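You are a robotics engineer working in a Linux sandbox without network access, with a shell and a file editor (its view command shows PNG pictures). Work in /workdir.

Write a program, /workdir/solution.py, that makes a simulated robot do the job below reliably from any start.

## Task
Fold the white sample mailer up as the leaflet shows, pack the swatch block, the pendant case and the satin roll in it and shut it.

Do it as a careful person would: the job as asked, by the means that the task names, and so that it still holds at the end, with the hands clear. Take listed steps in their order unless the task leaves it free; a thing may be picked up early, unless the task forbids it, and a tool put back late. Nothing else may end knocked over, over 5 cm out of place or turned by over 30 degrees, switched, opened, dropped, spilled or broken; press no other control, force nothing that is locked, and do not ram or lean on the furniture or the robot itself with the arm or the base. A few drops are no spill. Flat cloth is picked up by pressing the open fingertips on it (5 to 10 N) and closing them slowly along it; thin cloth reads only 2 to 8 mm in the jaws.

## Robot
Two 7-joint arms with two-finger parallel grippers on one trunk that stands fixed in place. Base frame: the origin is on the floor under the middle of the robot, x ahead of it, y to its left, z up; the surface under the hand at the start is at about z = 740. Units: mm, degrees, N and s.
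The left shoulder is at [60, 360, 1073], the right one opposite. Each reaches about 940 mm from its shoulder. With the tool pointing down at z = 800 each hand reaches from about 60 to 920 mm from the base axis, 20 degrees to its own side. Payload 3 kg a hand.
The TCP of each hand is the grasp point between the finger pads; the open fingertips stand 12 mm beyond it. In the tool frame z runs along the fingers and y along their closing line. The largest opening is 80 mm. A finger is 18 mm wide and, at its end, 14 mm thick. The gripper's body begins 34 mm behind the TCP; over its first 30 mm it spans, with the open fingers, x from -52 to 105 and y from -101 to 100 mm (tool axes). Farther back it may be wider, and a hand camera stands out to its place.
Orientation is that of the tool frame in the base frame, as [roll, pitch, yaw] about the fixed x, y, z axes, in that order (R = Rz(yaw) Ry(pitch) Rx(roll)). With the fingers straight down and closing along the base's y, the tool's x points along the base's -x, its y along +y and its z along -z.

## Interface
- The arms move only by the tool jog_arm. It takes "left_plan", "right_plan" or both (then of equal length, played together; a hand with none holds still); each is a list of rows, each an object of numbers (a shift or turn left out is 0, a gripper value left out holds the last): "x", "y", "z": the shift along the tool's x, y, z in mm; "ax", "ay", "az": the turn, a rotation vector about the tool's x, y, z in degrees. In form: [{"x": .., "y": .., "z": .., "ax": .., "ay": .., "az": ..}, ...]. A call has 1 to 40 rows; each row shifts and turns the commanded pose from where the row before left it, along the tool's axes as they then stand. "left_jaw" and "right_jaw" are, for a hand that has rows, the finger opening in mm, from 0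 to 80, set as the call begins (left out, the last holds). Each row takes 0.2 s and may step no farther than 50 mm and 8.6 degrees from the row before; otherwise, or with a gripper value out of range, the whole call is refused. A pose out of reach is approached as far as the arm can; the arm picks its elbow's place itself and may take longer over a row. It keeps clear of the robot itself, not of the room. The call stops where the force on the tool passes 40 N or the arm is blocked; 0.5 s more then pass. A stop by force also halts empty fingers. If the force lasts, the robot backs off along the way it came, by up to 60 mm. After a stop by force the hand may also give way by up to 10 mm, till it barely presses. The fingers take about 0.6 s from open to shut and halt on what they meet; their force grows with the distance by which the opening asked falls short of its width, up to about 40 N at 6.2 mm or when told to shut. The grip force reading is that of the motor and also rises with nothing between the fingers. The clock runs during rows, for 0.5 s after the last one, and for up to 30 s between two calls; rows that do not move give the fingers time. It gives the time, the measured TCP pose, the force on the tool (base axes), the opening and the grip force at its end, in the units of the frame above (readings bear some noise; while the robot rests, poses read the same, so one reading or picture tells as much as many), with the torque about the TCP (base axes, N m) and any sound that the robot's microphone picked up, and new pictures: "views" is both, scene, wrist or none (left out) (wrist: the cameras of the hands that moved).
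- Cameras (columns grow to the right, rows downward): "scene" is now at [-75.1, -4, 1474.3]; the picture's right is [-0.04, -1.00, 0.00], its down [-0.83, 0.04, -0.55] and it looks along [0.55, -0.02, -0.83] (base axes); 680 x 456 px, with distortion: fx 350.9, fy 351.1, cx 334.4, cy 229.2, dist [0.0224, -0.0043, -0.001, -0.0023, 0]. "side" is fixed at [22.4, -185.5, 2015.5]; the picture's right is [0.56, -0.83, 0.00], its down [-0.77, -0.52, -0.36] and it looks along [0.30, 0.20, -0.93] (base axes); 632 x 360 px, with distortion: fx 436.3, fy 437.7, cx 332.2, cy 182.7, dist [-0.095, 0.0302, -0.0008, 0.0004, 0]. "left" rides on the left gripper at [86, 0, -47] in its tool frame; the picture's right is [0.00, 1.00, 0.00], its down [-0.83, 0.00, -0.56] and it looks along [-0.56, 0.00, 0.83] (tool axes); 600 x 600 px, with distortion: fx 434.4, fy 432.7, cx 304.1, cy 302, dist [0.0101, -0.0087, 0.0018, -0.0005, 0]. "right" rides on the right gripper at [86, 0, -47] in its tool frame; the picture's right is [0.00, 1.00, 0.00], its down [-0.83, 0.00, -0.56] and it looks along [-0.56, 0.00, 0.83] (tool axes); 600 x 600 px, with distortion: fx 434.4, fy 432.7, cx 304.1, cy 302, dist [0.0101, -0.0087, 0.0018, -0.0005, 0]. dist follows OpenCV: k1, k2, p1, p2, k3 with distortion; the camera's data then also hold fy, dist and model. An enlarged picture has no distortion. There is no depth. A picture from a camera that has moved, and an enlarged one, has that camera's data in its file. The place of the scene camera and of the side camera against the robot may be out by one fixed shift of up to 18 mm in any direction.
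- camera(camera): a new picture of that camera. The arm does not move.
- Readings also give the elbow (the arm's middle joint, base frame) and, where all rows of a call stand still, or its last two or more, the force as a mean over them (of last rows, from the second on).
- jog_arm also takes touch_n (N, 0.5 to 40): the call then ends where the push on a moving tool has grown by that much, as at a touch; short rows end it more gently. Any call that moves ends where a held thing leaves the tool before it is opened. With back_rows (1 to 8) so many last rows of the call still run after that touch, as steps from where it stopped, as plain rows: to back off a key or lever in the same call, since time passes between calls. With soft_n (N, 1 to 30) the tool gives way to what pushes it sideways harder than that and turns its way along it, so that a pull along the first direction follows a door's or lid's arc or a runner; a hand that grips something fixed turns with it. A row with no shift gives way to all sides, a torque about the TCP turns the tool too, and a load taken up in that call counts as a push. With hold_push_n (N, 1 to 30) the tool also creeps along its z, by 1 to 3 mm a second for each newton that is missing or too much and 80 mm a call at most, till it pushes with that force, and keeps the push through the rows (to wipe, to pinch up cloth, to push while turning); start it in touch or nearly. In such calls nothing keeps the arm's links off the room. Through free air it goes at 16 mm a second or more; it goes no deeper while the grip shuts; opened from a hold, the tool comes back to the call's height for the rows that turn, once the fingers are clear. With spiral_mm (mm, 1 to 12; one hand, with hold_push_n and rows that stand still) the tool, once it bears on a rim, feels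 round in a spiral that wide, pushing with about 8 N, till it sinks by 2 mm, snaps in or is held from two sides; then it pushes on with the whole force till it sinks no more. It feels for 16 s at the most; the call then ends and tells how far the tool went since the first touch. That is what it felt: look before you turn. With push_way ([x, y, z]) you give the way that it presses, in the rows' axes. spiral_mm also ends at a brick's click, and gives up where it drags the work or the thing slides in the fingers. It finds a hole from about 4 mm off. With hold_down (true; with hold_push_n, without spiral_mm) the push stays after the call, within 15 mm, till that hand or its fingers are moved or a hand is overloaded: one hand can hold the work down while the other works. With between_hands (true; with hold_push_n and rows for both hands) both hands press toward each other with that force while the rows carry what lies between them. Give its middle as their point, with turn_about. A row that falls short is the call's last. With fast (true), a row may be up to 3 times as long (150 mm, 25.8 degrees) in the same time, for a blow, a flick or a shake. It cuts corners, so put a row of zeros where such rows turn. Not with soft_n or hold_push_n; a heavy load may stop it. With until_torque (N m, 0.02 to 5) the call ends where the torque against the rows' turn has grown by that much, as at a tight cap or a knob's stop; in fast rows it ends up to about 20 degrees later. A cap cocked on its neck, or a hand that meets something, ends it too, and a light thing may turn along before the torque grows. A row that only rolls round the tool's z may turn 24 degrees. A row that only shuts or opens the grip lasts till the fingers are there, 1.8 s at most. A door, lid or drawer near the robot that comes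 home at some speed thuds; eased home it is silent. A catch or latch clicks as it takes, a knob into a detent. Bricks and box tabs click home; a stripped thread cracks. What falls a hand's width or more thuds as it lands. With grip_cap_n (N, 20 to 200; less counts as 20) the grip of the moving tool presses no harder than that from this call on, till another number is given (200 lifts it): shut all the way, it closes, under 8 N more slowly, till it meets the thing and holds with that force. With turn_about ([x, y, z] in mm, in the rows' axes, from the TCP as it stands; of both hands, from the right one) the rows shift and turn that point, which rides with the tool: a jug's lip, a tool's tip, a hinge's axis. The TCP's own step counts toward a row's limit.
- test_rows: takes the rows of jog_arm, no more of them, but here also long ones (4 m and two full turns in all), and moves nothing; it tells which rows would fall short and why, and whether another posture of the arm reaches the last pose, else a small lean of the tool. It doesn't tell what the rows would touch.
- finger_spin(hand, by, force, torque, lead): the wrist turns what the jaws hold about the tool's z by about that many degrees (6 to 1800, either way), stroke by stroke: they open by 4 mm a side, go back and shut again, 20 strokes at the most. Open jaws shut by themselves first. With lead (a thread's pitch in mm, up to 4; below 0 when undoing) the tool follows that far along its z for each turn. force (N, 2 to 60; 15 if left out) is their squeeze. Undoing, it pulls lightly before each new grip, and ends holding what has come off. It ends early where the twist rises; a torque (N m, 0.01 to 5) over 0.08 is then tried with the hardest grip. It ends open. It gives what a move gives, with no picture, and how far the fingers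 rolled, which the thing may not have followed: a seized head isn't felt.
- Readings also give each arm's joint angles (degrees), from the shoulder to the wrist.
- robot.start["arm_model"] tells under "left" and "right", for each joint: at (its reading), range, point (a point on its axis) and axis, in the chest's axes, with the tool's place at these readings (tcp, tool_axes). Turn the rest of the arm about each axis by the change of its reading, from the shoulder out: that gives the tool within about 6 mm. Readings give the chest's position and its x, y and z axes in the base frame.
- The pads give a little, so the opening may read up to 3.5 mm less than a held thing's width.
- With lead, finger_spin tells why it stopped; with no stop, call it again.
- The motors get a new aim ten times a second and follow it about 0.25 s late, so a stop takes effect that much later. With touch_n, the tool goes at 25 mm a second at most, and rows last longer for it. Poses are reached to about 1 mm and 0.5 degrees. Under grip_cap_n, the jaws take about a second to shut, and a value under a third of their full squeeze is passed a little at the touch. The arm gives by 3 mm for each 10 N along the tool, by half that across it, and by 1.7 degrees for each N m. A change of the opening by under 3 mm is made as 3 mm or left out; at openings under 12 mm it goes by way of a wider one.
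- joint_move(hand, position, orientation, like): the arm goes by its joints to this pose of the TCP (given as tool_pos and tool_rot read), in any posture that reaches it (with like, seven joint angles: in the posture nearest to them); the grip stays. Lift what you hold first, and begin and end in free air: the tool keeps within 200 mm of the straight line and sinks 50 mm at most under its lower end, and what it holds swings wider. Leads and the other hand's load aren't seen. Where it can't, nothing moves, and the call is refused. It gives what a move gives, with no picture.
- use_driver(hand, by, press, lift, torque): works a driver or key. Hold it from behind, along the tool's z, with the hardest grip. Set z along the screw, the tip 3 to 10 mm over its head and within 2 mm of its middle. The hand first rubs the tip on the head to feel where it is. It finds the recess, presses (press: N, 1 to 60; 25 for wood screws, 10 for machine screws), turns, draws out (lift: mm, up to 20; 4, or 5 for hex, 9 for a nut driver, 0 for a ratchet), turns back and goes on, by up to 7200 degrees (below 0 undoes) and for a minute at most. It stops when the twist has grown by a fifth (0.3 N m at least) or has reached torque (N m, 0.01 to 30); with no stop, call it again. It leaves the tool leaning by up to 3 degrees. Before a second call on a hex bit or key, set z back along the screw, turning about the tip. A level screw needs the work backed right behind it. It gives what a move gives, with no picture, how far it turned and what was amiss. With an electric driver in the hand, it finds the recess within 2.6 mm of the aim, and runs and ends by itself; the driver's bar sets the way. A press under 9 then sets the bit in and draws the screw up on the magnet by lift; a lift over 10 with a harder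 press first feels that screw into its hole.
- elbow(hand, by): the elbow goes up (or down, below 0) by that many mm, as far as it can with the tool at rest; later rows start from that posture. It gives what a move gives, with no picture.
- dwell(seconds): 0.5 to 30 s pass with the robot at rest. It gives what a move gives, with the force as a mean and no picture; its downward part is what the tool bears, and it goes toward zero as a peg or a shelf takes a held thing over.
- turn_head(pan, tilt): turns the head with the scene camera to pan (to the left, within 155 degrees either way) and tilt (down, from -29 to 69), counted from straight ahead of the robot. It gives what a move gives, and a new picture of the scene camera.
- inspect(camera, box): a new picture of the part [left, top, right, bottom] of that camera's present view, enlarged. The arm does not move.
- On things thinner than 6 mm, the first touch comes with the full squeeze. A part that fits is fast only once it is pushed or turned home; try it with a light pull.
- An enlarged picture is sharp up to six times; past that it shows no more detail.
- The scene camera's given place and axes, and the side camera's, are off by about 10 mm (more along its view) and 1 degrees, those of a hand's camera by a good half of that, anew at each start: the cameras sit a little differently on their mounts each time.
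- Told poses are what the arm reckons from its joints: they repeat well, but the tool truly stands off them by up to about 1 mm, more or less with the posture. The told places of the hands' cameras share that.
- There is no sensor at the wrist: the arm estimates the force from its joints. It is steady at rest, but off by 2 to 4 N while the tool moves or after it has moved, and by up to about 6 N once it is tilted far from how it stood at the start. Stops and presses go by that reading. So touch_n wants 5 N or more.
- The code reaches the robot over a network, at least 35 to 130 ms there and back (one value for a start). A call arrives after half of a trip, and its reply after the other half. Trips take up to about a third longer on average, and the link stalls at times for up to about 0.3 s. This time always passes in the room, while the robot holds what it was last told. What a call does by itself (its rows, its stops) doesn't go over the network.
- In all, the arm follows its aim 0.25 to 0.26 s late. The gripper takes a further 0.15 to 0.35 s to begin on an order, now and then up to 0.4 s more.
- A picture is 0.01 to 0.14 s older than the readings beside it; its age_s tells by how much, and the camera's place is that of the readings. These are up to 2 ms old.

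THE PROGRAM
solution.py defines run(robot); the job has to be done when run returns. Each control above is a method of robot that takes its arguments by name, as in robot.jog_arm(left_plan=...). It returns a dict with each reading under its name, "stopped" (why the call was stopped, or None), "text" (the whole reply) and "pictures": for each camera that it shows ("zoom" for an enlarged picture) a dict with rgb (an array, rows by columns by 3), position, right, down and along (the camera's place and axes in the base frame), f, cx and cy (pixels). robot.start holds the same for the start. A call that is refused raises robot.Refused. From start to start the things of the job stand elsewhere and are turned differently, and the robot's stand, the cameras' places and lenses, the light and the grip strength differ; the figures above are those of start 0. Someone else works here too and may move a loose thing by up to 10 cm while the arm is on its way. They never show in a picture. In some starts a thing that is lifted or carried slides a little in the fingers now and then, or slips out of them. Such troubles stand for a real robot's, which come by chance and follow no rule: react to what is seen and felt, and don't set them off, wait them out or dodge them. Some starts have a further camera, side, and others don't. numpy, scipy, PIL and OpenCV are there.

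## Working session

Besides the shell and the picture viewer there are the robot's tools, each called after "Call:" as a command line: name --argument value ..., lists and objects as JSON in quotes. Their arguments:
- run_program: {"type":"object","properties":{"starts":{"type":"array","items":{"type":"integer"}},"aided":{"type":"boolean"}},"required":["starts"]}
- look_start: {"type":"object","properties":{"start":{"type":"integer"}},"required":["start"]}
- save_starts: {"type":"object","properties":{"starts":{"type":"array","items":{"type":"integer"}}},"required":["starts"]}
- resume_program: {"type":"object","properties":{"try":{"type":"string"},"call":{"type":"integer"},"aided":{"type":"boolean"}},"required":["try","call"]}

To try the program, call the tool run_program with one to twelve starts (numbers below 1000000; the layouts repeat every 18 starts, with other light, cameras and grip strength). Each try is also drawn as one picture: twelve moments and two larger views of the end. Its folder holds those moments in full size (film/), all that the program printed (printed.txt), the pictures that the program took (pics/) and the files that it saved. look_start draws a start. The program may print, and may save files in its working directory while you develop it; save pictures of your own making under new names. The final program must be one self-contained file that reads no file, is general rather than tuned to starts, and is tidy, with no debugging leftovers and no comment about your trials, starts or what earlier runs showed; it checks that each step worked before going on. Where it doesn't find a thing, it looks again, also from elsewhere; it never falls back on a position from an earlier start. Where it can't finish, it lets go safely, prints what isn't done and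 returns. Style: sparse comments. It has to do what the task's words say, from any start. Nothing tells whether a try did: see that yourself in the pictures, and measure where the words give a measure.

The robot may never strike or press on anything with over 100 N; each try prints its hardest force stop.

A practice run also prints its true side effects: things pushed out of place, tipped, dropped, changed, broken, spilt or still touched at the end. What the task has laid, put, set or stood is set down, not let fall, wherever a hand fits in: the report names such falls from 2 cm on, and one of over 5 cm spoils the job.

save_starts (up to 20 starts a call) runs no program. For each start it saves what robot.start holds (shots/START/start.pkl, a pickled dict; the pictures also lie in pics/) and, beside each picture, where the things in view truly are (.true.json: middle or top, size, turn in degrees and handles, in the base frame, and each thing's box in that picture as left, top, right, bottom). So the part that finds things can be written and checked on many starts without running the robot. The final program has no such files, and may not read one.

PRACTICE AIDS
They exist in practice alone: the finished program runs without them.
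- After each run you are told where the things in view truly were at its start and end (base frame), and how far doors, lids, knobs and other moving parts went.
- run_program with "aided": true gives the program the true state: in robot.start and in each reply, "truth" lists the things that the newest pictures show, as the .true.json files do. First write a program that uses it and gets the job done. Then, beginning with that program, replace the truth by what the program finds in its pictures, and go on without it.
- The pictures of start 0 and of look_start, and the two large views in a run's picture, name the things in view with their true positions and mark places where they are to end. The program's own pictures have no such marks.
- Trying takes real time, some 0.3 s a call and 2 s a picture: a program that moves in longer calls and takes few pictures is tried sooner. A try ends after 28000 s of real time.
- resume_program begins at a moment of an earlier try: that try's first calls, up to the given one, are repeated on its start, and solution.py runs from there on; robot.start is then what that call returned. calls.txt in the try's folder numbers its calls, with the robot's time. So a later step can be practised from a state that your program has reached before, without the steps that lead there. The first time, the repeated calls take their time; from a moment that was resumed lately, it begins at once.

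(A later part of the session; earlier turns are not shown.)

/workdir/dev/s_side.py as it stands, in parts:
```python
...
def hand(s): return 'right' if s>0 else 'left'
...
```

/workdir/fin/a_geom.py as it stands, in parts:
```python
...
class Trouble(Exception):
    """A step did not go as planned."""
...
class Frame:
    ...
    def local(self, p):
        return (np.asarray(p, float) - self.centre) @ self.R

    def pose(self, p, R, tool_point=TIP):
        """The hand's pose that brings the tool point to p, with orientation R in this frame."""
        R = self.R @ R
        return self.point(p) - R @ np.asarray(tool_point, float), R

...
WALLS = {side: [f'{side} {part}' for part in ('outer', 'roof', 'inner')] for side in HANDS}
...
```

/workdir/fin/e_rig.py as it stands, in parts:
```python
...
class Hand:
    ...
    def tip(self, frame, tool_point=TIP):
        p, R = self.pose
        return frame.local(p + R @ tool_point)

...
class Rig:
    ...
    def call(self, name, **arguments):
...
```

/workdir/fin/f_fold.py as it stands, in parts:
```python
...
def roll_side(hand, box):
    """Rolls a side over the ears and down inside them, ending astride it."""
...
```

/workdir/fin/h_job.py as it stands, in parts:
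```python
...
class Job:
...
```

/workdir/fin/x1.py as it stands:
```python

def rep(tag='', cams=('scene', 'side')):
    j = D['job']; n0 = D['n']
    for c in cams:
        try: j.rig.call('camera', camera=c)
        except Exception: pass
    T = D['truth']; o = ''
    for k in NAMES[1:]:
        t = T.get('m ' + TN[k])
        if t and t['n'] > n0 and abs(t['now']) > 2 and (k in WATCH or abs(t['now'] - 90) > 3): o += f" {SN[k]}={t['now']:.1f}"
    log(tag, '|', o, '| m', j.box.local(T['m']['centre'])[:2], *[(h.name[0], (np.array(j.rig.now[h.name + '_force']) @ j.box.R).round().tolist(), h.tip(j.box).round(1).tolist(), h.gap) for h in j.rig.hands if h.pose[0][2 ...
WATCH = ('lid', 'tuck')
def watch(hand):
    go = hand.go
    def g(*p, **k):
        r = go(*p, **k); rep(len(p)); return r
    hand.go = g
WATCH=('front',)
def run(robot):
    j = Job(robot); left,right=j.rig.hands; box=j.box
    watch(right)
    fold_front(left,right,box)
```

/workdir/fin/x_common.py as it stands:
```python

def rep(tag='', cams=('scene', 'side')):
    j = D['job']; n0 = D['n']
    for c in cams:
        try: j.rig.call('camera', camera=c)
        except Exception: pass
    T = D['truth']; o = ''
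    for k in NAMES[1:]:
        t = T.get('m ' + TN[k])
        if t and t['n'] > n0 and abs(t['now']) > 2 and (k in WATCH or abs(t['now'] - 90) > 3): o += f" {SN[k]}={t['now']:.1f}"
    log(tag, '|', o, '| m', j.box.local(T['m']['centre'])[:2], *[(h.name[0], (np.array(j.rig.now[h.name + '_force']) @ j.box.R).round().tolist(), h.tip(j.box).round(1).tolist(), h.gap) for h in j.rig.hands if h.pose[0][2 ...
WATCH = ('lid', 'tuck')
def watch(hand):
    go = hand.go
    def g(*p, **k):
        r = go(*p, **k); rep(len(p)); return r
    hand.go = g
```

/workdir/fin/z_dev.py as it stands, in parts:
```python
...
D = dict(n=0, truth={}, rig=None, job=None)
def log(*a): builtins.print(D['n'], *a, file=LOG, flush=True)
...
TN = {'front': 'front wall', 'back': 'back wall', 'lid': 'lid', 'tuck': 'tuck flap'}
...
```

```bash
cd /workdir; cat fin/c_see.py; cat fin/tv.py fin/t11.py dev/pk.py; ls runs/102_start2 | head -50
```

```text
# ---------------------------------------------------------------- seeing

def read(image, pixels):
    """The image's values at these pixels; NaN outside it."""
    flat = np.nan_to_num(pixels, nan=-9).reshape(-1, 2).astype(np.float32)
    block = np.pad(flat, ((0, -len(flat) % 1024), (0, 0))).reshape(-1, 1024, 2)
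    values = cv2.remap(image, block, None, cv2.INTER_LINEAR, borderValue=np.nan)
    return values.ravel()[:len(flat)].reshape(pixels.shape[:-1])


class View:
    """A picture with its camera. The correction shifts and turns the camera in its own axes."""

    def __init__(self, picture, correction=np.zeros(6)):
        self.told = np.array(picture['position'], float)
        self.told_axes = np.array([picture[k] for k in ('right', 'down', 'along')], float)
        self.focal = vec(picture['f'], picture.get('fy') or picture['f'])
        self.middle = vec(picture['cx'], picture['cy'])
        self.lens = np.array(picture['dist'] if picture.get('dist') is not None else np.zeros(5), float)
        self.rgb = cv2.GaussianBlur(np.asarray(picture['rgb'], np.float32), (0, 0), .7)
        self.hidden = np.zeros(self.rgb.shape[:2], np.uint8)
        self.correct(correction)

    def correct(self, correction):
        self.eye = self.told + correction[:3] @ self.told_axes
        self.axes = Rotation.from_rotvec(correction[3:], degrees=True).as_matrix() @ self.told_axes

    def project(self, points):
        x, y, z = np.moveaxis((points - self.eye) @ self.axes.T, -1, 0)
        z = np.where(z > 5, z, np.nan)
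        x, y = x / z, y / z
        k1, k2, p1, p2, k3 = self.lens
        r = np.minimum(x * x + y * y, 1.6)
        gain = 1 + r * (k1 + r * (k2 + r * k3))
        return np.stack([x * gain + 2 * p1 * x * y + p2 * (r + 2 * x * x),
                         y * gain + 2 * p2 * x * y + p1 * (r + 2 * y * y)], -1) * self.focal + self.middle

    def on_level(self, pixels, z):
        """Where the rays through these pixels meet the level z."""
        K = np.array([[self.focal[0], 0, self.middle[0]], [0, self.focal[1], self.middle[1]], [0, 0, 1]])
        flat = cv2.undistortPoints(np.array(pixels, float).reshape(-1, 1, 2), K, self.lens)[:, 0]
        rays = np.c_[flat, np.ones(len(flat))] @ self.axes
        return self.eye + rays * ((z - self.eye[2]) / np.minimum(rays[:, 2:], -1e-3))

    def hide_hull(self, points):
        pixels = self.project(points)
        pixels = np.clip(pixels[np.isfinite(pixels).all(1)], -4000, 4000).astype(np.int32)
        if len(pixels) > 2:
            hull = cv2.convexHull(pixels)
            cv2.fillConvexPoly(self.hidden, hull, 1)
            cv2.polylines(self.hidden, [hull], True, 1, 9)

    def hide_spheres(self, centres, radii):
        for centre, radius in zip(centres, radii):
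            R = axes(centre - self.eye, self.axes[0] + .3 * self.axes[1])
            ring = np.arange(0, 360, 30)[:, None]
            self.hide_hull(centre + radius * (cos(ring) * R[:, 0] + sin(ring) * R[:, 1]))

    def masked(self, image):
        return np.where(self.hidden > 0, np.nan, image).astype(np.float32)

    def channel(self, index):
        return self.masked(self.rgb[..., index])

    def not_table(self):
        """Near 0 on the green table and near 1 on white card, in light or shade."""
        red, green, blue = np.moveaxis(cv2.GaussianBlur(self.rgb, (0, 0), 1.2) + 4, -1, 0)
        tint = np.log(green / red)
        candidates = tint[(tint > .12) & (green > .85 * blue) & (self.hidden == 0)]
        table = np.median(candidates) if len(candidates) > 200 else .25
        return self.masked(np.clip((table - .05 - tint) / .13, 0, 1))


def best_placement(view, image, inside, outside, frame, reach, step, turns):
    """The shift and turn of the frame that make the image brightest inside and darkest outside."""
    grid = np.arange(-reach, reach + step / 2, step)
    shifts = np.array([(x, y, 0) for x in grid for y in grid])
    points = frame.local(np.stack([inside, outside]))
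    best = (-np.inf, None, None)
    for yaw in frame.yaw + np.asarray(turns):
        placed = Frame(frame.centre, yaw).point(points)
        values = read(image, view.project(placed + shifts[:, None, None]))
        scores = np.nan_to_num(values[:, 0] - values[:, 1]).mean(1)
        if scores.max() > best[0]:
            best = (scores.max(), frame.centre + shifts[scores.argmax()], yaw)
    return best


def find_edges(view, image, points, outward, window):
    """For each point: the picture's bright-to-dark step near it, its normal and its strength."""
    pixels = view.project(points)
    normals = unit(view.project(points + .5 * outward) - pixels)
    offsets = np.arange(-window - 1, window + 1.25, .5)
    lines = pixels[:, None] + offsets[:, None] * normals[:, None]
    sideways = (normals[:, ::-1] * (1, -1))[:, None]
    profile = sum(read(image, lines + k * sideways) for k in (-1.5, 0, 1.5)) / 3
    seen = np.isfinite(profile).all(1)
    profile = np.nan_to_num(profile)
    fall, offsets = profile[:, :-2] - profile[:, 2:], offsets[1:-1]
    peaks = (fall[:, 1:-1] >= fall[:, :-2]) & (fall[:, 1:-1] > fall[:, 2:])
    merit = np.where(peaks, fall[:, 1:-1], 0) * np.exp(-.5 * (offsets[1:-1] / window) ** 2)
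    k, rows = merit.argmax(1) + 1, np.arange(len(points))
    before, top, after = fall[rows, k - 1], fall[rows, k], fall[rows, k + 1]
    offset = offsets[k] + .25 * (before - after) / np.minimum(before - 2 * top + after, -1e-6)
    strength = np.clip((top / (profile[rows, k + 1] + 10) - .03) / .07, 0, 1) * (merit.max(1) > 0)
    strength = np.where(seen, strength, np.nan)
    return pixels + np.clip(offset, -window, window)[:, None] * normals, normals, strength


def settle(misses, start, spread, weights, values, scale):
    """A robust least-squares step for values that are expected within spread of start."""
    for _ in range(2):
        miss = misses(values)
        J = np.column_stack([(misses(values + .02 * d) - miss) / .02 for d in np.eye(len(values))])
        w = weights / (1 + (miss / scale) ** 2) ** 2
        prior = 1 / np.square(spread)
        values = values - np.linalg.solve(J.T @ (w[:, None] * J) + np.diag(prior),
                                          J.T @ (w * miss) + prior * (values - start))
    return values


def visible_edges(view, mailer, panels=None):
    """Edge samples that should show as a step from white card to something darker."""
    walled_in = [NAMES.index(f'{side} {ear}') for side in HANDS for ear in ('front ear', 'back ear')
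                 if mailer.folds[side + ' roof'] > 60]
    index = np.flatnonzero(np.isin(EDGE_PANEL, panels or range(len(NAMES))) & ~np.isin(EDGE_PANEL, walled_in))
    panel, flat = EDGE_PANEL[index], EDGE_POINT[index].copy()
    R = mailer.panels()[0][panel]
    to_eye = unit(view.eye - mailer.place(panel, flat))
    facing = dot(R[:, :, 2], to_eye)
    flat[:, 2] += 1.5 * np.sign(facing)
    points = mailer.place(panel, flat)
    normal = np.einsum('nij,nj->ni', R, EDGE_NORMAL[index])
    outward = unit(np.cross(np.cross(R[:, :, 2], normal), to_eye))
    outward *= np.sign(dot(outward, normal))[:, None]
    inner = mailer.first_hit(view.eye, points - 1.5 * outward, panel)
    outer = mailer.first_hit(view.eye, points + 3.5 * outward, panel)
    against_table = np.isinf(outer) & ~EDGE_SLOT[index] & (panel_at(flat[:, :2] + 3.5 * EDGE_NORMAL[index, :2]) != panel)
    dark_cut = EDGE_CUT[index] & (dot(normal, to_eye) > .55) & (outer > 1.02)
    slot = EDGE_SLOT[index] & (outer > .995)
    keep = (np.abs(facing) > .12) & (inner > .995) & (against_table | dark_cut | slot)
    return panel[keep], flat[keep], points[keep], outward[keep], against_table[keep]


def match_edges(view, mailer, window, panels=None):
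    """Pairs edge samples with edges in the picture; gives their misses as a function, and weights."""
    panel, flat, points, outward, _ = visible_edges(view, mailer, panels)
    found, normals, strength = find_edges(view, view.channel(0), points, outward, window)
    keep = np.nan_to_num(strength) > 0
    panel, flat, found, normals = panel[keep], flat[keep], found[keep], normals[keep]
    return (lambda m: dot(view.project(m.place(panel, flat)) - found, normals)), strength[keep]


def support(view, mailer, panels=None, window=2.0):
    """How many of the edge samples in view the picture bears out, and how many are in view."""
    _, _, points, outward, _ = visible_edges(view, mailer, panels)
    if not len(points):
        return 0.0, 0
    found, normals, strength = find_edges(view, view.channel(0), points, outward, window)
    off = np.abs(dot(found - view.project(points), normals))
    return np.nansum(strength * (1 - .5 * (off / window) ** 2)), int(np.isfinite(strength).sum())


def quality(view, mailer):
    good, count = support(view, mailer)
    return good / max(count, 60)


def search_mailer(view, mailer, reach, step, turns, panels=None):
    _, _, points, outward, against_table = visible_edges(view, mailer, panels)
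    points, outward = points[against_table], outward[against_table]
    if len(points) < 10:
        return mailer
    every = max(1, len(points) // 120)
    points, outward = points[::every], outward[::every] * max(4, .8 * step)
    return mailer.moved(*best_placement(view, view.not_table(), points - outward, points + outward,
                                        mailer, reach, step, turns)[1:])


def merit(view, mailer, panels=None, window=2.0):
    good, count = support(view, mailer, panels, window)
    return good - .35 * count


def scan_fold(view, mailer, name, limits, known):
    """The mailer with each of the three angles of a crease that the known panels bear out best."""
    panels = [i for i in carried_by(name) if i in known]
    angles = np.arange(limits[0], limits[1] + .1, 1.0 if name in ('back', 'lid') else 2.5)
    scores = np.array([merit(view, mailer.folded({name: angle}), panels, 3.0) for angle in angles])
    scores -= .02 * np.abs(angles - mailer.folds[name])
    peaks = [k for k in np.argsort(-scores) if scores[k] >= scores[max(0, k - 3):k + 4].max()]
    return [mailer.folded({name: angles[k]}) for k in peaks[:3]]


def refine_mailer(view, mailer, free, windows, panels=None):
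    def build(values):
        return Mailer(values[:2], values[2], mailer.folds | dict(zip(free, values[3:])))

    start = values = vec(*mailer.centre[:2], mailer.yaw, *[mailer.folds[name] for name in free])
    for window in windows:
        misses, weights = match_edges(view, build(values), window, panels)
        if len(weights) < 15:
            break
        values = settle(lambda v: misses(build(v)), start, [10, 10, 4] + [1.5] * len(free), weights, values, window / 2)
    return build(values)


def fit_mailer(view, guess, unknown, loose=(), reach=30, turn_reach=6):
    """Fits the mailer's place, the unknown creases (name -> range) and the loose ones (known roughly)."""
    mailer, steady = guess, panels_without(unknown)
    if reach > 30:
        mailer = search_mailer(view, mailer, reach, 8, np.arange(-turn_reach, turn_reach + 1, 4), steady)
    mailer = search_mailer(view, mailer, min(reach, 30), 4, range(-6, 7, 2), steady)
    mailer = refine_mailer(view, mailer, [name for name in loose if NAMES.index(name) in steady], (7, 4, 2.5), steady)
    # One line of search trusts the guesses for the creases yet to come; the others do without them.
    others, pending = [mailer] * (len(unknown) > 1), list(unknown)
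    while pending:
        name = pending.pop(0)
        known = panels_without(pending)
        mailer = scan_fold(view, mailer, name, unknown[name], range(len(NAMES)))[0]
        others = [fit for other in others for fit in scan_fold(view, other, name, unknown[name], known)]
        others = sorted(others, key=lambda fit: -merit(view, fit, known, 3.0))[:3]
    fits = [refine_mailer(view, fit, [*unknown, *loose], (6, 4, 2.5, 2)) for fit in (mailer, *others)]
    best = max(fits, key=lambda fit: merit(view, fit))
    return best, quality(view, best)


def calibrate(views, blank):
    """Fits the flat blank's place and both hand cameras' mounting errors to (hand, view) pairs."""
    def apply(values):
        for (hand, view), arm_error in zip(views, values[15:].reshape(-1, 6)):
            view.correct((values[3:9] if hand == 'left' else values[9:15]) + arm_error)
        return blank.moved(values[:2], values[2])

    def misses(values):
        mailer = apply(values)
        return np.concatenate([miss(mailer) for miss, _ in matches])

    spread = [20, 20, 5] + 2 * [4, 4, 4, .5, .5, .5] + len(views) * [.5, .5, .5, .07, .07, .07]
    start = values = np.r_[blank.centre[:2], blank.yaw, np.zeros(len(spread) - 3)]
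    for window in (16, 10, 6, 4, 2.5, 2):
        matches = [match_edges(view, apply(values), window) for _, view in views]
        values = settle(misses, start, spread, np.concatenate([w for _, w in matches]), values, window / 2)
    return apply(values), {'left': values[3:9], 'right': values[9:15]}


def align(view, seen, blank):
    """The correction that makes a camera see the blank where it is known to lie."""
    def misses(values):
        view.correct(values)
        return (view.project(blank.place(EDGE_PANEL, EDGE_POINT)) - pixels).ravel()

    pixels = view.project(seen.place(EDGE_PANEL, EDGE_POINT))
    start = values = np.zeros(6)
    for _ in range(2):
        values = settle(misses, start, [10, 10, 10, 1, 1, 1], np.full(pixels.size, .05), values, 50)
    return values


import pickle,glob,sys,time,os
for f in ('a_geom','b_arm','c_see','d_item'): exec(open(f'/workdir/fin/{f}.py').read())
np.set_printoptions(precision=2,suppress=True,linewidth=200)
S0=pickle.load(open('/workdir/shots/0/start.pkl','rb'))
ARMS={h:Arm(h,S0['arm_model'][h],S0['chest position'],S0['chest axes']) for h in HANDS}
TN={'front':'front wall','back':'back wall','lid':'lid','tuck':'tuck flap'}
for s in HANDS: TN.update({s+' front ear':s+' front ear',s+' back ear':s+' back ear',s+' wing':s+' lid wing',s+' outer':s+' outer wall',s+' roof':s+' wall top',s+' inner':s+' inner wall'})
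def mkview(pic,last,cam,corr=np.zeros(6)):
    v=View(pic,corr)
    for h in HANDS:
        p=np.array(last[h+'_tool_pos']); R=Rotation.from_euler('xyz',last[h+'_tool_rot'],degrees=True).as_matrix()
        B=hand_boxes(last[h+'_finger_gap'])
        for c in (B[:4] if h==cam else B): v.hide_hull(p+c@R.T)
        if h!=cam: v.hide_spheres(*ARMS[h].spheres(np.radians(last[h+'_joint angles'])))
    return v
def load(f,corr=None):
    d=pickle.load(open(f,'rb')); d['view']=mkview(d['pic'],d['last'],d['hand'],corr[d['hand']] if corr else np.zeros(6))
    m=d['truth']['m']; d['true']=Mailer(m['centre'],m['yaw'],{k:d['truth']['m '+n]['now'] for k,n in TN.items() if 'm '+n in d['truth']})
    d['fresh']=[k for k,n in TN.items() if 'm '+n in d['truth'] and d['truth']['m '+n]['time']>=d['last']['time']-.5]
    return d
def draw(v,m,z=1):
    im=v.rgb.copy(); im[v.hidden>0]*=.6; im=cv2.resize(im,None,fx=z,fy=z,interpolation=cv2.INTER_CUBIC).clip(0,255).astype(np.uint8)
    _,_,P,O,_=visible_edges(v,m); f,n,s=find_edges(v,v.channel(0),P,O,2)
    for p,k in zip(v.project(P),s):
        if np.isfinite(k): cv2.circle(im,tuple(int(x) for x in (p+.5)*z*8-4),10,(0,255,0) if k>.5 else (255,160,0) if k>0 else (255,0,0),-1,cv2.LINE_AA,3)
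    return im
def show(ims,c=3):
    from PIL import Image
    h,w=ims[0].shape[:2]; o=Image.new('RGB',(w*min(c,len(ims)),h*((len(ims)+c-1)//c)))
    for i,m in enumerate(ims): o.paste(Image.fromarray(m),(i%c*w,i//c*h))
    o.save('/workdir/pics/a.png')
def cal(run,verbose=True):
    D=[load(f) for f in sorted(glob.glob(run+'/*_cal.pkl'))]; T=D[0]['true']; t=time.time()
    m=T.moved(T.centre+(12,-9,0),T.yaw+3)
    m,sc=fit_mailer(D[0]['view'],m,{})
    e0=np.r_[T.local(m.centre)[:2],m.yaw-T.yaw]
    m,corr=calibrate([(d['hand'],d['view']) for d in D],m)
    if verbose: print(run[-12:],'%.2f'%sc,e0,np.r_[T.local(m.centre)[:2],m.yaw-T.yaw],corr['left'],corr['right'],[('%.2f'%(lambda g,n:g/n)(*support(d['view'],m))) for d in D],'%.1fs'%(time.time()-t))
    return m,corr,D
def ld(f):
    d=pickle.load(open(f,'rb')); c=d['state']['corr'].get(d['hand']); d['view']=mkview(d['pic'],d['last'],d['hand'],np.array(c) if c else np.zeros(6))
    m=d['truth'].get('m'); d['true']=m and Mailer(m['centre'],m['yaw'],(d['guess'][2] if 'guess' in d else {})|{k:d['truth']['m '+n]['now'] for k,n in TN.items() if 'm '+n in d['truth'] and d['truth']['m '+n]['n']>=int(f.split('/')[-1][:3])-3})
    return d
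exec(open('/workdir/fin/tv.py').read())
ims=[]
for f in sum((sorted(glob.glob('/workdir/runs/'+a+'_fit.pkl')) for a in sys.argv[1:]),[]):
    d=ld(f)
    if d['hand']=='scene' or not d['unknown']: continue
    v=d['view']; T=d['true']; G=Mailer(*d['guess']); t=time.time()
    m,q=fit_mailer(v,G,d['unknown'],d['loose'])
    print(f[14:-8],'q%.2f'%q,T.local(m.centre)[:2].round(1),'%.1f'%(m.yaw-T.yaw),' '.join(f"{k} {m.folds[k]:.0f}/{T.folds[k]:.0f}" for k in [*d['unknown'],*d['loose']]),'%.1fs'%(time.time()-t))
    ims.append(draw(v,m))
show(ims[-6:])
import sys,pickle
from PIL import Image
fs=sys.argv[2:]; H=int(sys.argv[1]); im=[Image.fromarray(pickle.load(open(f,'rb'))['pic']['rgb']).resize((H,H)) for f in fs]
n=len(im); c=n if n<=3 else (n+1)//2 if n<=8 else 4
o=Image.new('RGB',(H*c,H*((n+c-1)//c)))
for i,m in enumerate(im): o.paste(m,(i%c*H,i//c*H))
o.save('/workdir/pics/a.png')
003_fit.pkl
005_fit.pkl
016_fit.pkl
031_confirm.pkl
048_fit.pkl
064_fit.pkl
073_confirm.pkl
089_fit.pkl
098_confirm.pkl
126_fit.pkl
141_fit.pkl
152_fit.pkl
166_fit.pkl
186_fit.pkl
200_fit.pkl
240_fit.pkl
256_fit.pkl
272_fit.pkl
calls.txt
film
film.png
log.txt
pics
printed.txt
solution.py
states.txt
```

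```bash
cd /workdir; python3 fin/t11.py '102_start2/2[0-9][0-9]'; sed -n 200,230p runs/102_start2/calls.txt | cut -c1-160; cat runs/102_start2/printed.txt | tail -30
```

```text
102_start2/200 q0.85 [ 0.9 -0.2] -0.1 right back ear 89/88 right front ear 89/87 lid -33/-33 tuck -3/-3 1.2s
102_start2/240 q0.65 [-0.  -8.8] 0.5 back 50/65 front 84/77 lid 1/-15 right outer 77/0 right roof 0/8 right inner 110/-1 tuck -3/-1 3.8s
102_start2/256 q0.68 [ 0.3 11.9] -0.7 back 80/64 front 57/77 lid -30/-15 right outer 77/0 right roof -0/8 right inner 80/-1 tuck -2/-1 3.6s
102_start2/272 q0.89 [0.  0.4] -0.1 back 65/65 front 73/77 lid -15/-15 right outer 1/0 right roof 30/8 right inner 55/-1 tuck -2/-1 3.4s
200 409.4 s camera
201 412.7 s jog_arm
202 413.5 s jog_arm
203 416.3 s joint_move
204 417.9 s jog_arm
205 419.2 s jog_arm
206 420.0 s jog_arm
207 421.4 s jog_arm
208 422.5 s jog_arm
209 423.7 s jog_arm
210 425.2 s jog_arm
211 427.2 s jog_arm
212 428.9 s jog_arm
213 431.1 s jog_arm
214 433.2 s jog_arm
215 434.2 s jog_arm
216 435.7 s jog_arm
217 437.1 s jog_arm
218 438.0 s jog_arm
219 439.2 s jog_arm
220 440.4 s jog_arm
221 441.5 s jog_arm
222 442.7 s jog_arm
223 443.8 s jog_arm
224 445.0 s jog_arm
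225 445.7 s jog_arm
226 446.5 s jog_arm
227 449.0 s jog_arm
228 450.7 s jog_arm
229 453.2 s jog_arm
230 455.4 s jog_arm
Backing out: stopped in row 3 (left hand): the force on the tool passed its limit at 40 N (the readings are from after the stop); the commanded pose is now the measured one
Backing out: the right side is not rolled over its ears
Backing out: the right side is not rolled over its ears
Backing out: the right side is not rolled over its ears
Stopped: it did not work in several tries. Not done: fold the ears in and lock the right side; lock the left side; pack the samples; fold the wings of the lid; shut the lid.
```

View /workdir/pics/a.png

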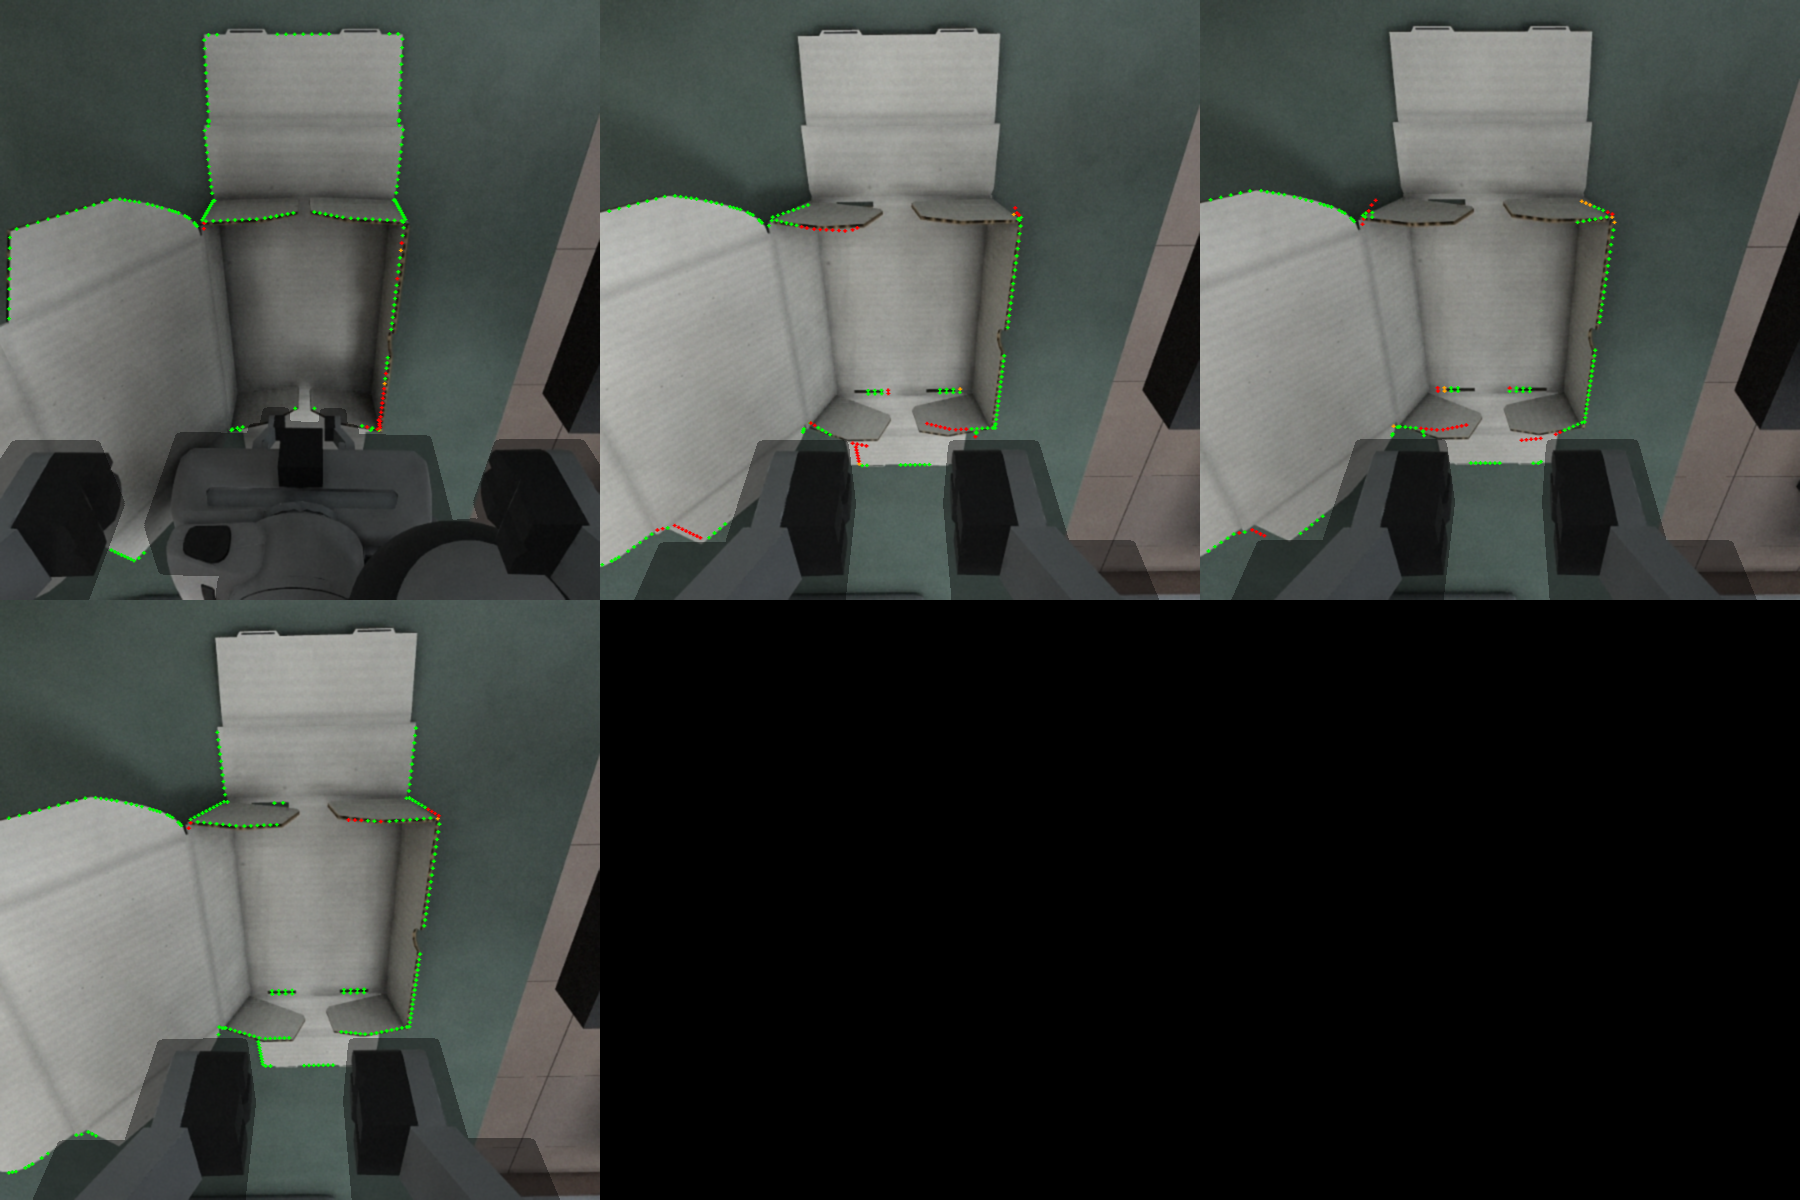

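```bash
cd /workdir/fin; cp x_common.py x1.py; cat >> x1.py <<'E'
WATCH=('right outer','right roof','right inner')
def run(robot):
    j=Job(robot); watch(j.right)
    try: roll_side(j.right,j.box)
    except Trouble as e: log('T',e)
E
./mk run=102_start2 at=roll_side extra=x1.py
```

```text
resume 102_start2 200
```

Call:
resume_program --try "102_start2" --call 200 --aided true

```text
start 2: the program ran to its end; ended at 444 s after 70 calls; force stops 0; side effects: sample mailer left front ear is still touched; sample mailer left inner is still touched; picture: runs/103_start2/film.png
truly, at the start (base frame, mm): white sample mailer middle [439.0, 222.0, 741.0], turned -123.0 degrees; swatch block middle [436.0, -219.0, 758.0], turned -139.0 degrees; white sample mailer inside top [442.0, 220.0, 743.0], turned -123.0 degrees; pendant case middle [384.0, -152.0, 758.0], turned -146.0 degrees; satin roll middle [332.0, -85.0, 758.0], turned -142.0 degrees; mailing box lid middle [744.0, -187.0, 900.0], turned to 25.8 degrees (shut 0.0, open 125.0); white sample mailer left back ear middle [594.0, 285.0, 741.0], turned to 0.0 degrees (shut 90.0, open 0.0); white sample mailer left outer wall middle [511.0, 336.0, 741.0], turned to 0.0 degrees (shut 90.0, open 0.0); white sample mailer left wall top middle [528.0, 361.0, 741.0], turned to 0.0 degrees (shut 90.0, open 0.0); white sample mailer left inner wall middle [543.0, 386.0, 741.0], turned to 0.0 degrees (shut 90.0, open 0.0); white sample mailer back wall middle [521.0, 169.0, 741.0], turned to -0.0 degrees (shut 90.0, open 0.0); white sample mailer left lid wing middle [668.0, 214.0, 741.0], turned to 0.0 degrees (shut 90.0, open 0.0); mailing box middle [741.0, -187.0, 781.0], turned -83.0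 degrees; white sample mailer left front ear middle [431.0, 390.0, 741.0], turned to -0.0 degrees (shut 90.0, open 0.0); white sample mailer lid middle [602.0, 117.0, 741.0], turned to 0.0 degrees (shut 90.0, open 0.0); white sample mailer front wall middle [356.0, 275.0, 741.0], turned to 0.0 degrees (shut 90.0, open 0.0)
truly, at the end (base frame, mm): white sample mailer middle [409.0, 231.0, 742.0], turned -122.0 degrees; swatch block middle [436.0, -219.0, 758.0], turned -139.0 degrees; white sample mailer inside top [412.0, 229.0, 743.0], turned -122.0 degrees; pendant case middle [384.0, -152.0, 758.0], turned -146.0 degrees; satin roll middle [332.0, -85.0, 758.0], turned -142.0 degrees; white sample mailer left front ear middle [417.0, 387.0, 767.0], turned to 8.4 degrees (shut 90.0, open 0.0); white sample mailer left inner wall middle [512.0, 396.0, 741.0], turned to 0.4 degrees (shut 90.0, open 0.0); white sample mailer back wall middle [492.0, 179.0, 742.0], turned to -0.1 degrees (shut 90.0, open 0.0); white sample mailer left wall top middle [496.0, 371.0, 741.0], turned to -0.3 degrees (shut 90.0, open 0.0); white sample mailer left outer wall middle [480.0, 346.0, 742.0], turned to -0.1 degrees (shut 90.0, open 0.0); white sample mailer front wall middle [341.0, 274.0, 766.0], turned to 70.3 degrees (shut 90.0, open 0.0); white sample mailer left back ear middle [563.0, 296.0, 742.0], turned to 0.2 degrees (shut 90.0, open 0.0); white sample mailer lid middle [574.0, 128.0, 742.0], turned to 0.1 degrees (shut 90.0, open 0.0); white sample mailer right outer wall middle [337.0, 117.0, 742.0], turned to 0.0 degrees (shut 90.0, open 0.0); white sample mailer right back ear middle [418.0, 64.0, 742.0], turned to 0.1 degrees (shut 90.0, open 0.0); white sample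 mailer left lid wing middle [638.0, 225.0, 742.0], turned to 0.1 degrees (shut 90.0, open 0.0)
truly, parts that move: mailing box lid turns from 0 (shut) to 125 (open) degrees: 25.8 at the start, 25.8 to 25.8 on the way, 25.8 at the end; white sample mailer left back ear turns from 90 (shut) to 0 (open) degrees: 0 at the start, 0 to 0.2 on the way, 0.2 at the end; white sample mailer left outer wall turns from 90 (shut) to 0 (open) degrees: 0 at the start, -0.1 to 0.1 on the way, -0.1 at the end; white sample mailer left wall top turns from 90 (shut) to 0 (open) degrees: 0 at the start, -0.3 to 0 on the way, -0.3 at the end; white sample mailer left inner wall turns from 90 (shut) to 0 (open) degrees: 0 at the start, 0 to 0.4 on the way, 0.4 at the end; white sample mailer back wall turns from 90 (shut) to 0 (open) degrees: -0 at the start, -0.2 to -0 on the way, -0.1 at the end; white sample mailer left lid wing turns from 90 (shut) to 0 (open) degrees: 0 at the start, 0 to 0.1 on the way, 0.1 at the end; white sample mailer left front ear turns from 90 (shut) to 0 (open) degrees: -0 at the start, -9.5 to 8.5 on the way, 8.4 at the end
```

```bash
cd /workdir; W=200 fin/lg 1 | sed -e 's/ L[a-z]*=[-0-9.]*//g; s/ R[fb]e=[-0-9.]*//g; s/ lid=[-0-9.]*//; s/(.l.,[^)]*)//'
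```

```text
== runs/103_start2 270 443.7 s camera
200 > roll_side right
203 4 |  F=70.3 | m [ 94.2 -48.6] 
207 2 |  F=70.3 | m [ 94.2 -48.6]  ('r', [-1.0, 0.0, 1.0], [214.9, 0.6, 120.3], 0.0)
210 2 |  | m [ 94.2 -48.6]  ('r', [-1.0, 1.0, 1.0], [244.1, 0.2, 30.7], 0.0)
213 1 |  | m [ 94.2 -48.6]  ('r', [-1.0, -1.0, 1.0], [242.4, 0.7, 8.1], 0.0)
216 1 |  | m [ 94.2 -48.6]  ('r', [3.0, -4.0, 14.0], [242.4, -0.0, 3.6], 0.0)
219 3 |  | m [ 94.2 -48.6]  ('r', [-0.0, 0.0, 2.0], [239.8, 0.3, 3.8], 0.0)
222 1 |  | m [ 94.2 -48.6]  ('r', [2.0, 1.0, 3.0], [233.4, 0.1, 3.8], 0.0)
225 5 |  | m [ 94.2 -48.6]  ('r', [-2.0, 1.0, -0.0], [217.3, -0.0, 41.0], 0.0)
228 7 |  | m [ 94.2 -48.6]  ('r', [-1.0, -0.0, -1.0], [240.5, -0.1, 16.5], 0.0)
231 6 |  | m [ 94.2 -48.6]  ('r', [-1.0, 0.0, -1.0], [217.6, -0.2, 41.9], 0.0)
234 7 |  F=70.3 | m [ 94.2 -48.6]  ('r', [-1.0, 0.0, -0.0], [146.9, -0.1, 101.7], 0.0)
237 5 |  F=70.3 | m [ 94.2 -48.6]  ('r', [-1.0, 0.0, 0.0], [146.5, 0.1, 102.1], 55.7)
240 2 |  F=70.3 | m [ 94.2 -48.6]  ('r', [-1.0, 0.0, 0.0], [132.9, 0.3, 98.3], 55.7)
243 5 |  F=70.3 | m [ 94.2 -48.6]  ('r', [-0.0, 0.0, -1.0], [106.4, 0.4, 77.1], 55.7)
246 4 |  F=70.3 | m [ 94.2 -48.6]  ('r', [-1.0, -0.0, -1.0], [99.6, 0.1, 48.7], 55.7)
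249 1 |  F=70.3 | m [ 94.2 -48.6]  ('r', [-1.0, 0.0, -0.0], [101.7, 0.1, 37.5], 55.7)
252 3 |  F=70.3 | m [ 94.2 -48.6]  ('r', [-2.0, 0.0, 0.0], [96.9, 0.2, 31.0], 43.7)
255 3 |  F=70.3 | m [ 94.2 -48.6]  ('r', [-1.0, 1.0, -0.0], [94.8, 0.3, 21.2], 34.7)
258 3 |  F=70.3 | m [ 95.2 -48.6]  ('r', [-2.0, 0.0, -1.0], [97.2, 0.3, 15.7], 27.7)
261 3 |  F=70.3 | m [ 95.2 -48.6]  ('r', [-0.0, 0.0, -1.0], [99.0, 0.2, 17.1], 21.7)
264 3 |  F=70.3 | m [ 95.2 -48.6]  ('r', [-2.0, 1.0, -1.0], [101.3, 0.4, 18.2], 17.8)
267 3 |  F=70.3 | m [ 95.2 -48.6]  ('r', [-1.0, 2.0, 0.0], [103.1, 0.6, 19.7], 13.7)
270 1 |  F=70.3 | m [ 95.2 -48.6]  ('r', [-1.0, 1.0, -0.0], [105.1, -0.1, 19.7], 13.7)
270   < roll_side None ('r', [105.1, -0.1, 19.7], 13.7)
```

```bash
cd /workdir; awk '$1<152' runs/102_start2/log.txt | cut -c1-200; grep -n -i "scoop\|nail" dev/*.py | head -20; cat fin/b_arm.py | sed -n 60,90p
```

```text
3 FIT scene q0.87 [426. 218.] -123 mv [ 2. -3.] err [10.  -8.5] -0.1
5 FIT right q0.50 [436. 222.] -122 mv [-8.  6.] err [ 1.4 -2.7] 1.2
16 FIT scene q0.87 [426. 218.] -123 mv [ 9. -9.] err [ 9.9 -8.5] -0.1
20 > raise_front
20 > pin_for_front left right
31 > fold_front left right
48 FIT left q0.96 [449. 214.] -121 mv [ 1. 12.] err [0.3 1.1] 0.4 F 74/77
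49 > raise_back
49 > carry 219 -15
64 FIT left q0.96 [458. 217.] -15 mv [-2. -3.] err [ 0.4 -1.1] 0.3 F 77/77
65 > pin_for_back right
73 > fold_back left right
80 STOP stopped in row 3 (left hand): the force on the tool passed its limit at 40 N (the readings
80 PRINT Backing out: stopped in row 3 (left hand): the force on the tool passed its limit at 40 N (the readings are from after the stop); the commanded pose is now the measured one
89 FIT left q0.96 [455. 208.] -15 mv [-0. -9.] err [ 0.5 -0.5] 0.2 F 75/76 B 2/-0 lid -2/0
90 > pin_for_back right
98 > fold_back left right
126 FIT left q0.92 [456. 207.] -15 mv [ 1. -1.] err [ 0.1 -1.7] 0.1 F 75/75 B 66/66 lid 1/-0
127 > lock_right
127 > carry 326 -90
141 FIT left q0.94 [457. 326.] -90 mv [ 1. -3.] err [0.8 0.4] 0.1 F 74/77 B 60/60 lid 0/-0
142 > pin_side right

    def posture(self, poses):
        """The best posture to begin these poses in, and the least room it leaves at the joints' ends."""
        best = (-np.inf, None)
        for roll in (-45, 80, -170):
            q, first, room = np.radians([20, 10, 0, 125, 0, 50, roll]), None, np.inf
            for pose in poses:
                q, miss = self.solve(pose, q)
                first = q if first is None else first
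                room = min(room, np.degrees(np.abs(q[:, None] - self.limits).min()) - 3 * miss)
                if room < best[0]:
                    break
            if room > best[0]:
                best = (room, first)
        return best

    def spheres(self, q):
        """Centres and radii of spheres that enclose the links."""
        p, R, points, joint_axes = self.forward(q)
        elbow, wrist = points[3], points[5]
        ahead = joint_axes[4] * np.sign(joint_axes[4] @ (wrist - elbow))
        aside = joint_axes[5] * SIDE[self.hand]
        links = [(points[0], points[2], 70), (points[2], elbow, 70), (elbow, wrist - 220 * ahead, 70),
                 (wrist - 200 * ahead + 60 * aside, wrist + 82 * aside, 45), (wrist, wrist + 82 * aside, 55),
                 (wrist, p - 207 * R[:, 2], 52), (p - 130 * R[:, 2], p - 245 * R[:, 2], 50)]
        return (np.vstack([np.linspace(a, b, 10) for a, b, _ in links]),
                np.repeat([r for _, _, r in links], 10))
```

View /workdir/runs/103_start2/film.png

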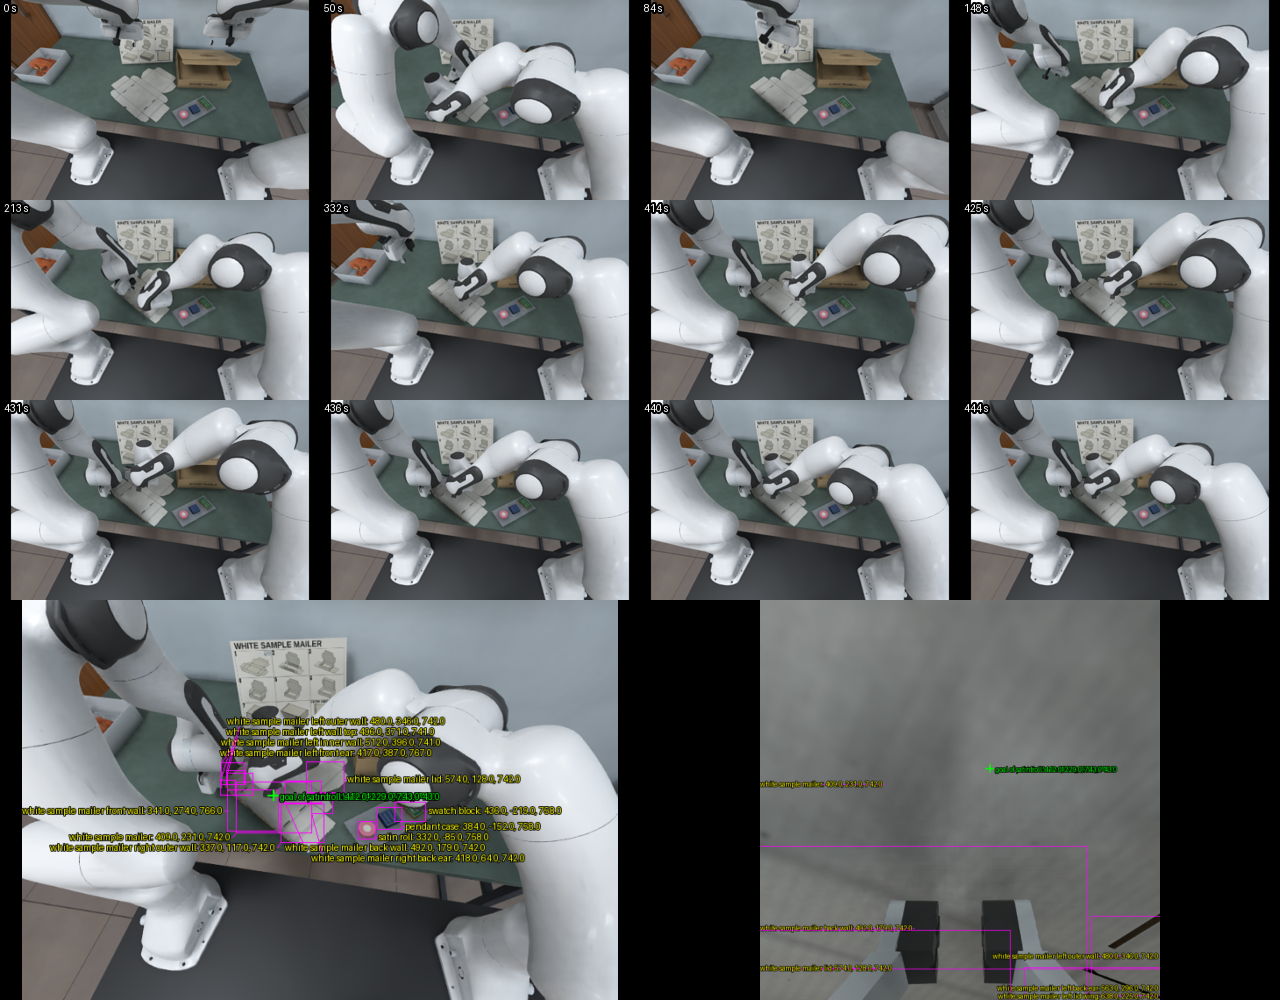

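```bash
cd /workdir/fin; cat >> x_common.py <<'E'
def brief(tag, hand, names):
    j = D['job']; n0 = D['n']
    for c in (hand.name, 'scene', 'side'):
        try: j.rig.call('camera', camera=c)
        except Exception: pass
        if all(D['truth'].get('m ' + TN[k], {'n': 0})['n'] > n0 for k in names): break
    T = D['truth']
    log(tag, [round(T['m ' + TN[k]]['now'], 1) if T.get('m ' + TN[k], {'n': 0})['n'] > n0 else None for k in names], 'm', j.box.local(T['m']['centre'])[:2],
        (np.array(j.rig.now[hand.name + '_force']) @ j.box.R).round().tolist(), 'tip', hand.tip(j.box).round(1).tolist(), 'lag', ((hand.pose[0] - hand.aim[0]) @ j.box.R).round(1).tolist())
def watch2(hand, names, skip=0, stop=99):
    go = hand.go; n = [0]
    def g(*p, **k):
        r = go(*p, **k); n[0] += 1
        if n[0] > skip: brief(len(p), hand, names)
        if n[0] >= stop: raise Trouble('enough')
        return r
    hand.go = g
E
cp x_common.py x1.py; cat >> x1.py <<'E'
def run(robot):
    j=Job(robot); watch2(j.right,WALLS['right'],3,11)
    try: roll_side(j.right,j.box)
    except Trouble as e: log('T',e)
E
./mk run=102_start15 at=roll_side extra=x1.py
```

```text
resume 102_start15 172
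```

Call:
resume_program --try "102_start15" --call 172 --aided true

```text
start 15: the program ran to its end; ended at 368 s after 20 calls; force stops 0; side effects: sample mailer left front ear is still touched; sample mailer left back ear is still touched; sample mailer right inner is still touched; sample mailer lid is still touched; sample mailer left dust is still touched; picture: runs/104_start15/film.png
truly, at the start (base frame, mm): white sample mailer middle [325.0, 29.0, 741.0], turned -87.0 degrees; swatch block middle [280.0, -282.0, 758.0], turned 98.0 degrees; white sample mailer inside top [329.0, 29.0, 743.0], turned -87.0 degrees; pendant case middle [364.0, -275.0, 758.0], turned 91.0 degrees; satin roll middle [449.0, -268.0, 758.0], turned 95.0 degrees; white sample mailer lid middle [519.0, 39.0, 741.0], turned to 0.0 degrees (shut 90.0, open 0.0); white sample mailer tuck flap middle [612.0, 44.0, 741.0], turned to 0.0 degrees (shut 90.0, open 0.0); white sample mailer right lid wing middle [529.0, -77.0, 741.0], turned to 0.0 degrees (shut 90.0, open 0.0); white sample mailer back wall middle [423.0, 34.0, 741.0], turned to -0.0 degrees (shut 90.0, open 0.0); white sample mailer left lid wing middle [516.0, 156.0, 741.0], turned to 0.0 degrees (shut 90.0, open 0.0); sample board middle [364.0, -275.0, 744.0], turned 95.0 degrees; leaflet middle [788.0, 179.0, 873.0], turned -88.0 degrees; white sample mailer right back ear middle [429.0, -103.0, 741.0], turned to 0.0 degrees (shut 90.0, open 0.0); white sample mailer left back ear middle [414.0, 171.0, 741.0], turned to 0.0 degrees (shut 90.0, open 0.0); white sample mailer right inner wall middle [336.0, -165.0, 741.0], turned to 0.0 degrees (shut 90.0, open 0.0); white sample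 mailer right outer wall middle [332.0, -106.0, 741.0], turned to 0.0 degrees (shut 90.0, open 0.0)
truly, at the end (base frame, mm): white sample mailer middle [427.0, 198.0, 741.0], turned -90.0 degrees; swatch block middle [280.0, -282.0, 758.0], turned 98.0 degrees; white sample mailer inside top [431.0, 198.0, 743.0], turned -90.0 degrees; pendant case middle [364.0, -275.0, 758.0], turned 91.0 degrees; satin roll middle [449.0, -268.0, 758.0], turned 95.0 degrees; white sample mailer right inner wall middle [426.0, 11.0, 771.0], turned to 12.0 degrees (shut 90.0, open 0.0); white sample mailer left front ear middle [388.0, 295.0, 766.0], turned to 105.3 degrees (shut 90.0, open 0.0); white sample mailer left back ear middle [468.0, 295.0, 766.0], turned to 104.4 degrees (shut 90.0, open 0.0); white sample mailer right wall top middle [427.0, 35.0, 753.0], turned to 15.7 degrees (shut 90.0, open 0.0); white sample mailer left outer wall middle [428.0, 333.0, 742.0], turned to 0.1 degrees (shut 90.0, open 0.0); white sample mailer left wall top middle [428.0, 363.0, 742.0], turned to -0.0 degrees (shut 90.0, open 0.0); white sample mailer right outer wall middle [427.0, 64.0, 747.0], turned to 10.8 degrees (shut 90.0, open 0.0); white sample mailer left inner wall middle [428.0, 392.0, 742.0], turned to -0.0 degrees (shut 90.0, open 0.0); white sample mailer front wall middle [356.0, 198.0, 768.0], turned to 91.1 degrees (shut 90.0, open 0.0); white sample mailer right front ear middle [388.0, 93.0, 766.0], turned to 88.6 degrees (shut 90.0, open 0.0); white sample mailer back wall middle [498.0, 198.0, 768.0], turned to 91.5 degrees (shut 90.0, open 0.0)
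truly, parts that move: white sample mailer lid turns from 90 (shut) to 0 (open) degrees: 0 at the start, -35.5 to 24.5 on the way, -35.5 at the end; white sample mailer tuck flap turns from 90 (shut) to 0 (open) degrees: 0 at the start, -2.1 to 4.1 on the way, -1.5 at the end; white sample mailer right lid wing turns from 90 (shut) to 0 (open) degrees: 0 at the start, 0 to 0.3 on the way, 0.2 at the end; white sample mailer back wall turns from 90 (shut) to 0 (open) degrees: -0 at the start, -0 to 132.9 on the way, 91.5 at the end; white sample mailer left lid wing turns from 90 (shut) to 0 (open) degrees: 0 at the start, 0 to 0.3 on the way, 0.2 at the end; white sample mailer right back ear turns from 90 (shut) to 0 (open) degrees: 0 at the start, -1.1 to 170.3 on the way, 90.2 at the end; white sample mailer left back ear turns from 90 (shut) to 0 (open) degrees: 0 at the start, -1.1 to 168.9 on the way, 104.4 at the end; white sample mailer right inner wall turns from 90 (shut) to 0 (open) degrees: 0 at the start, 0 to 15.2 on the way, 12 at the end
```

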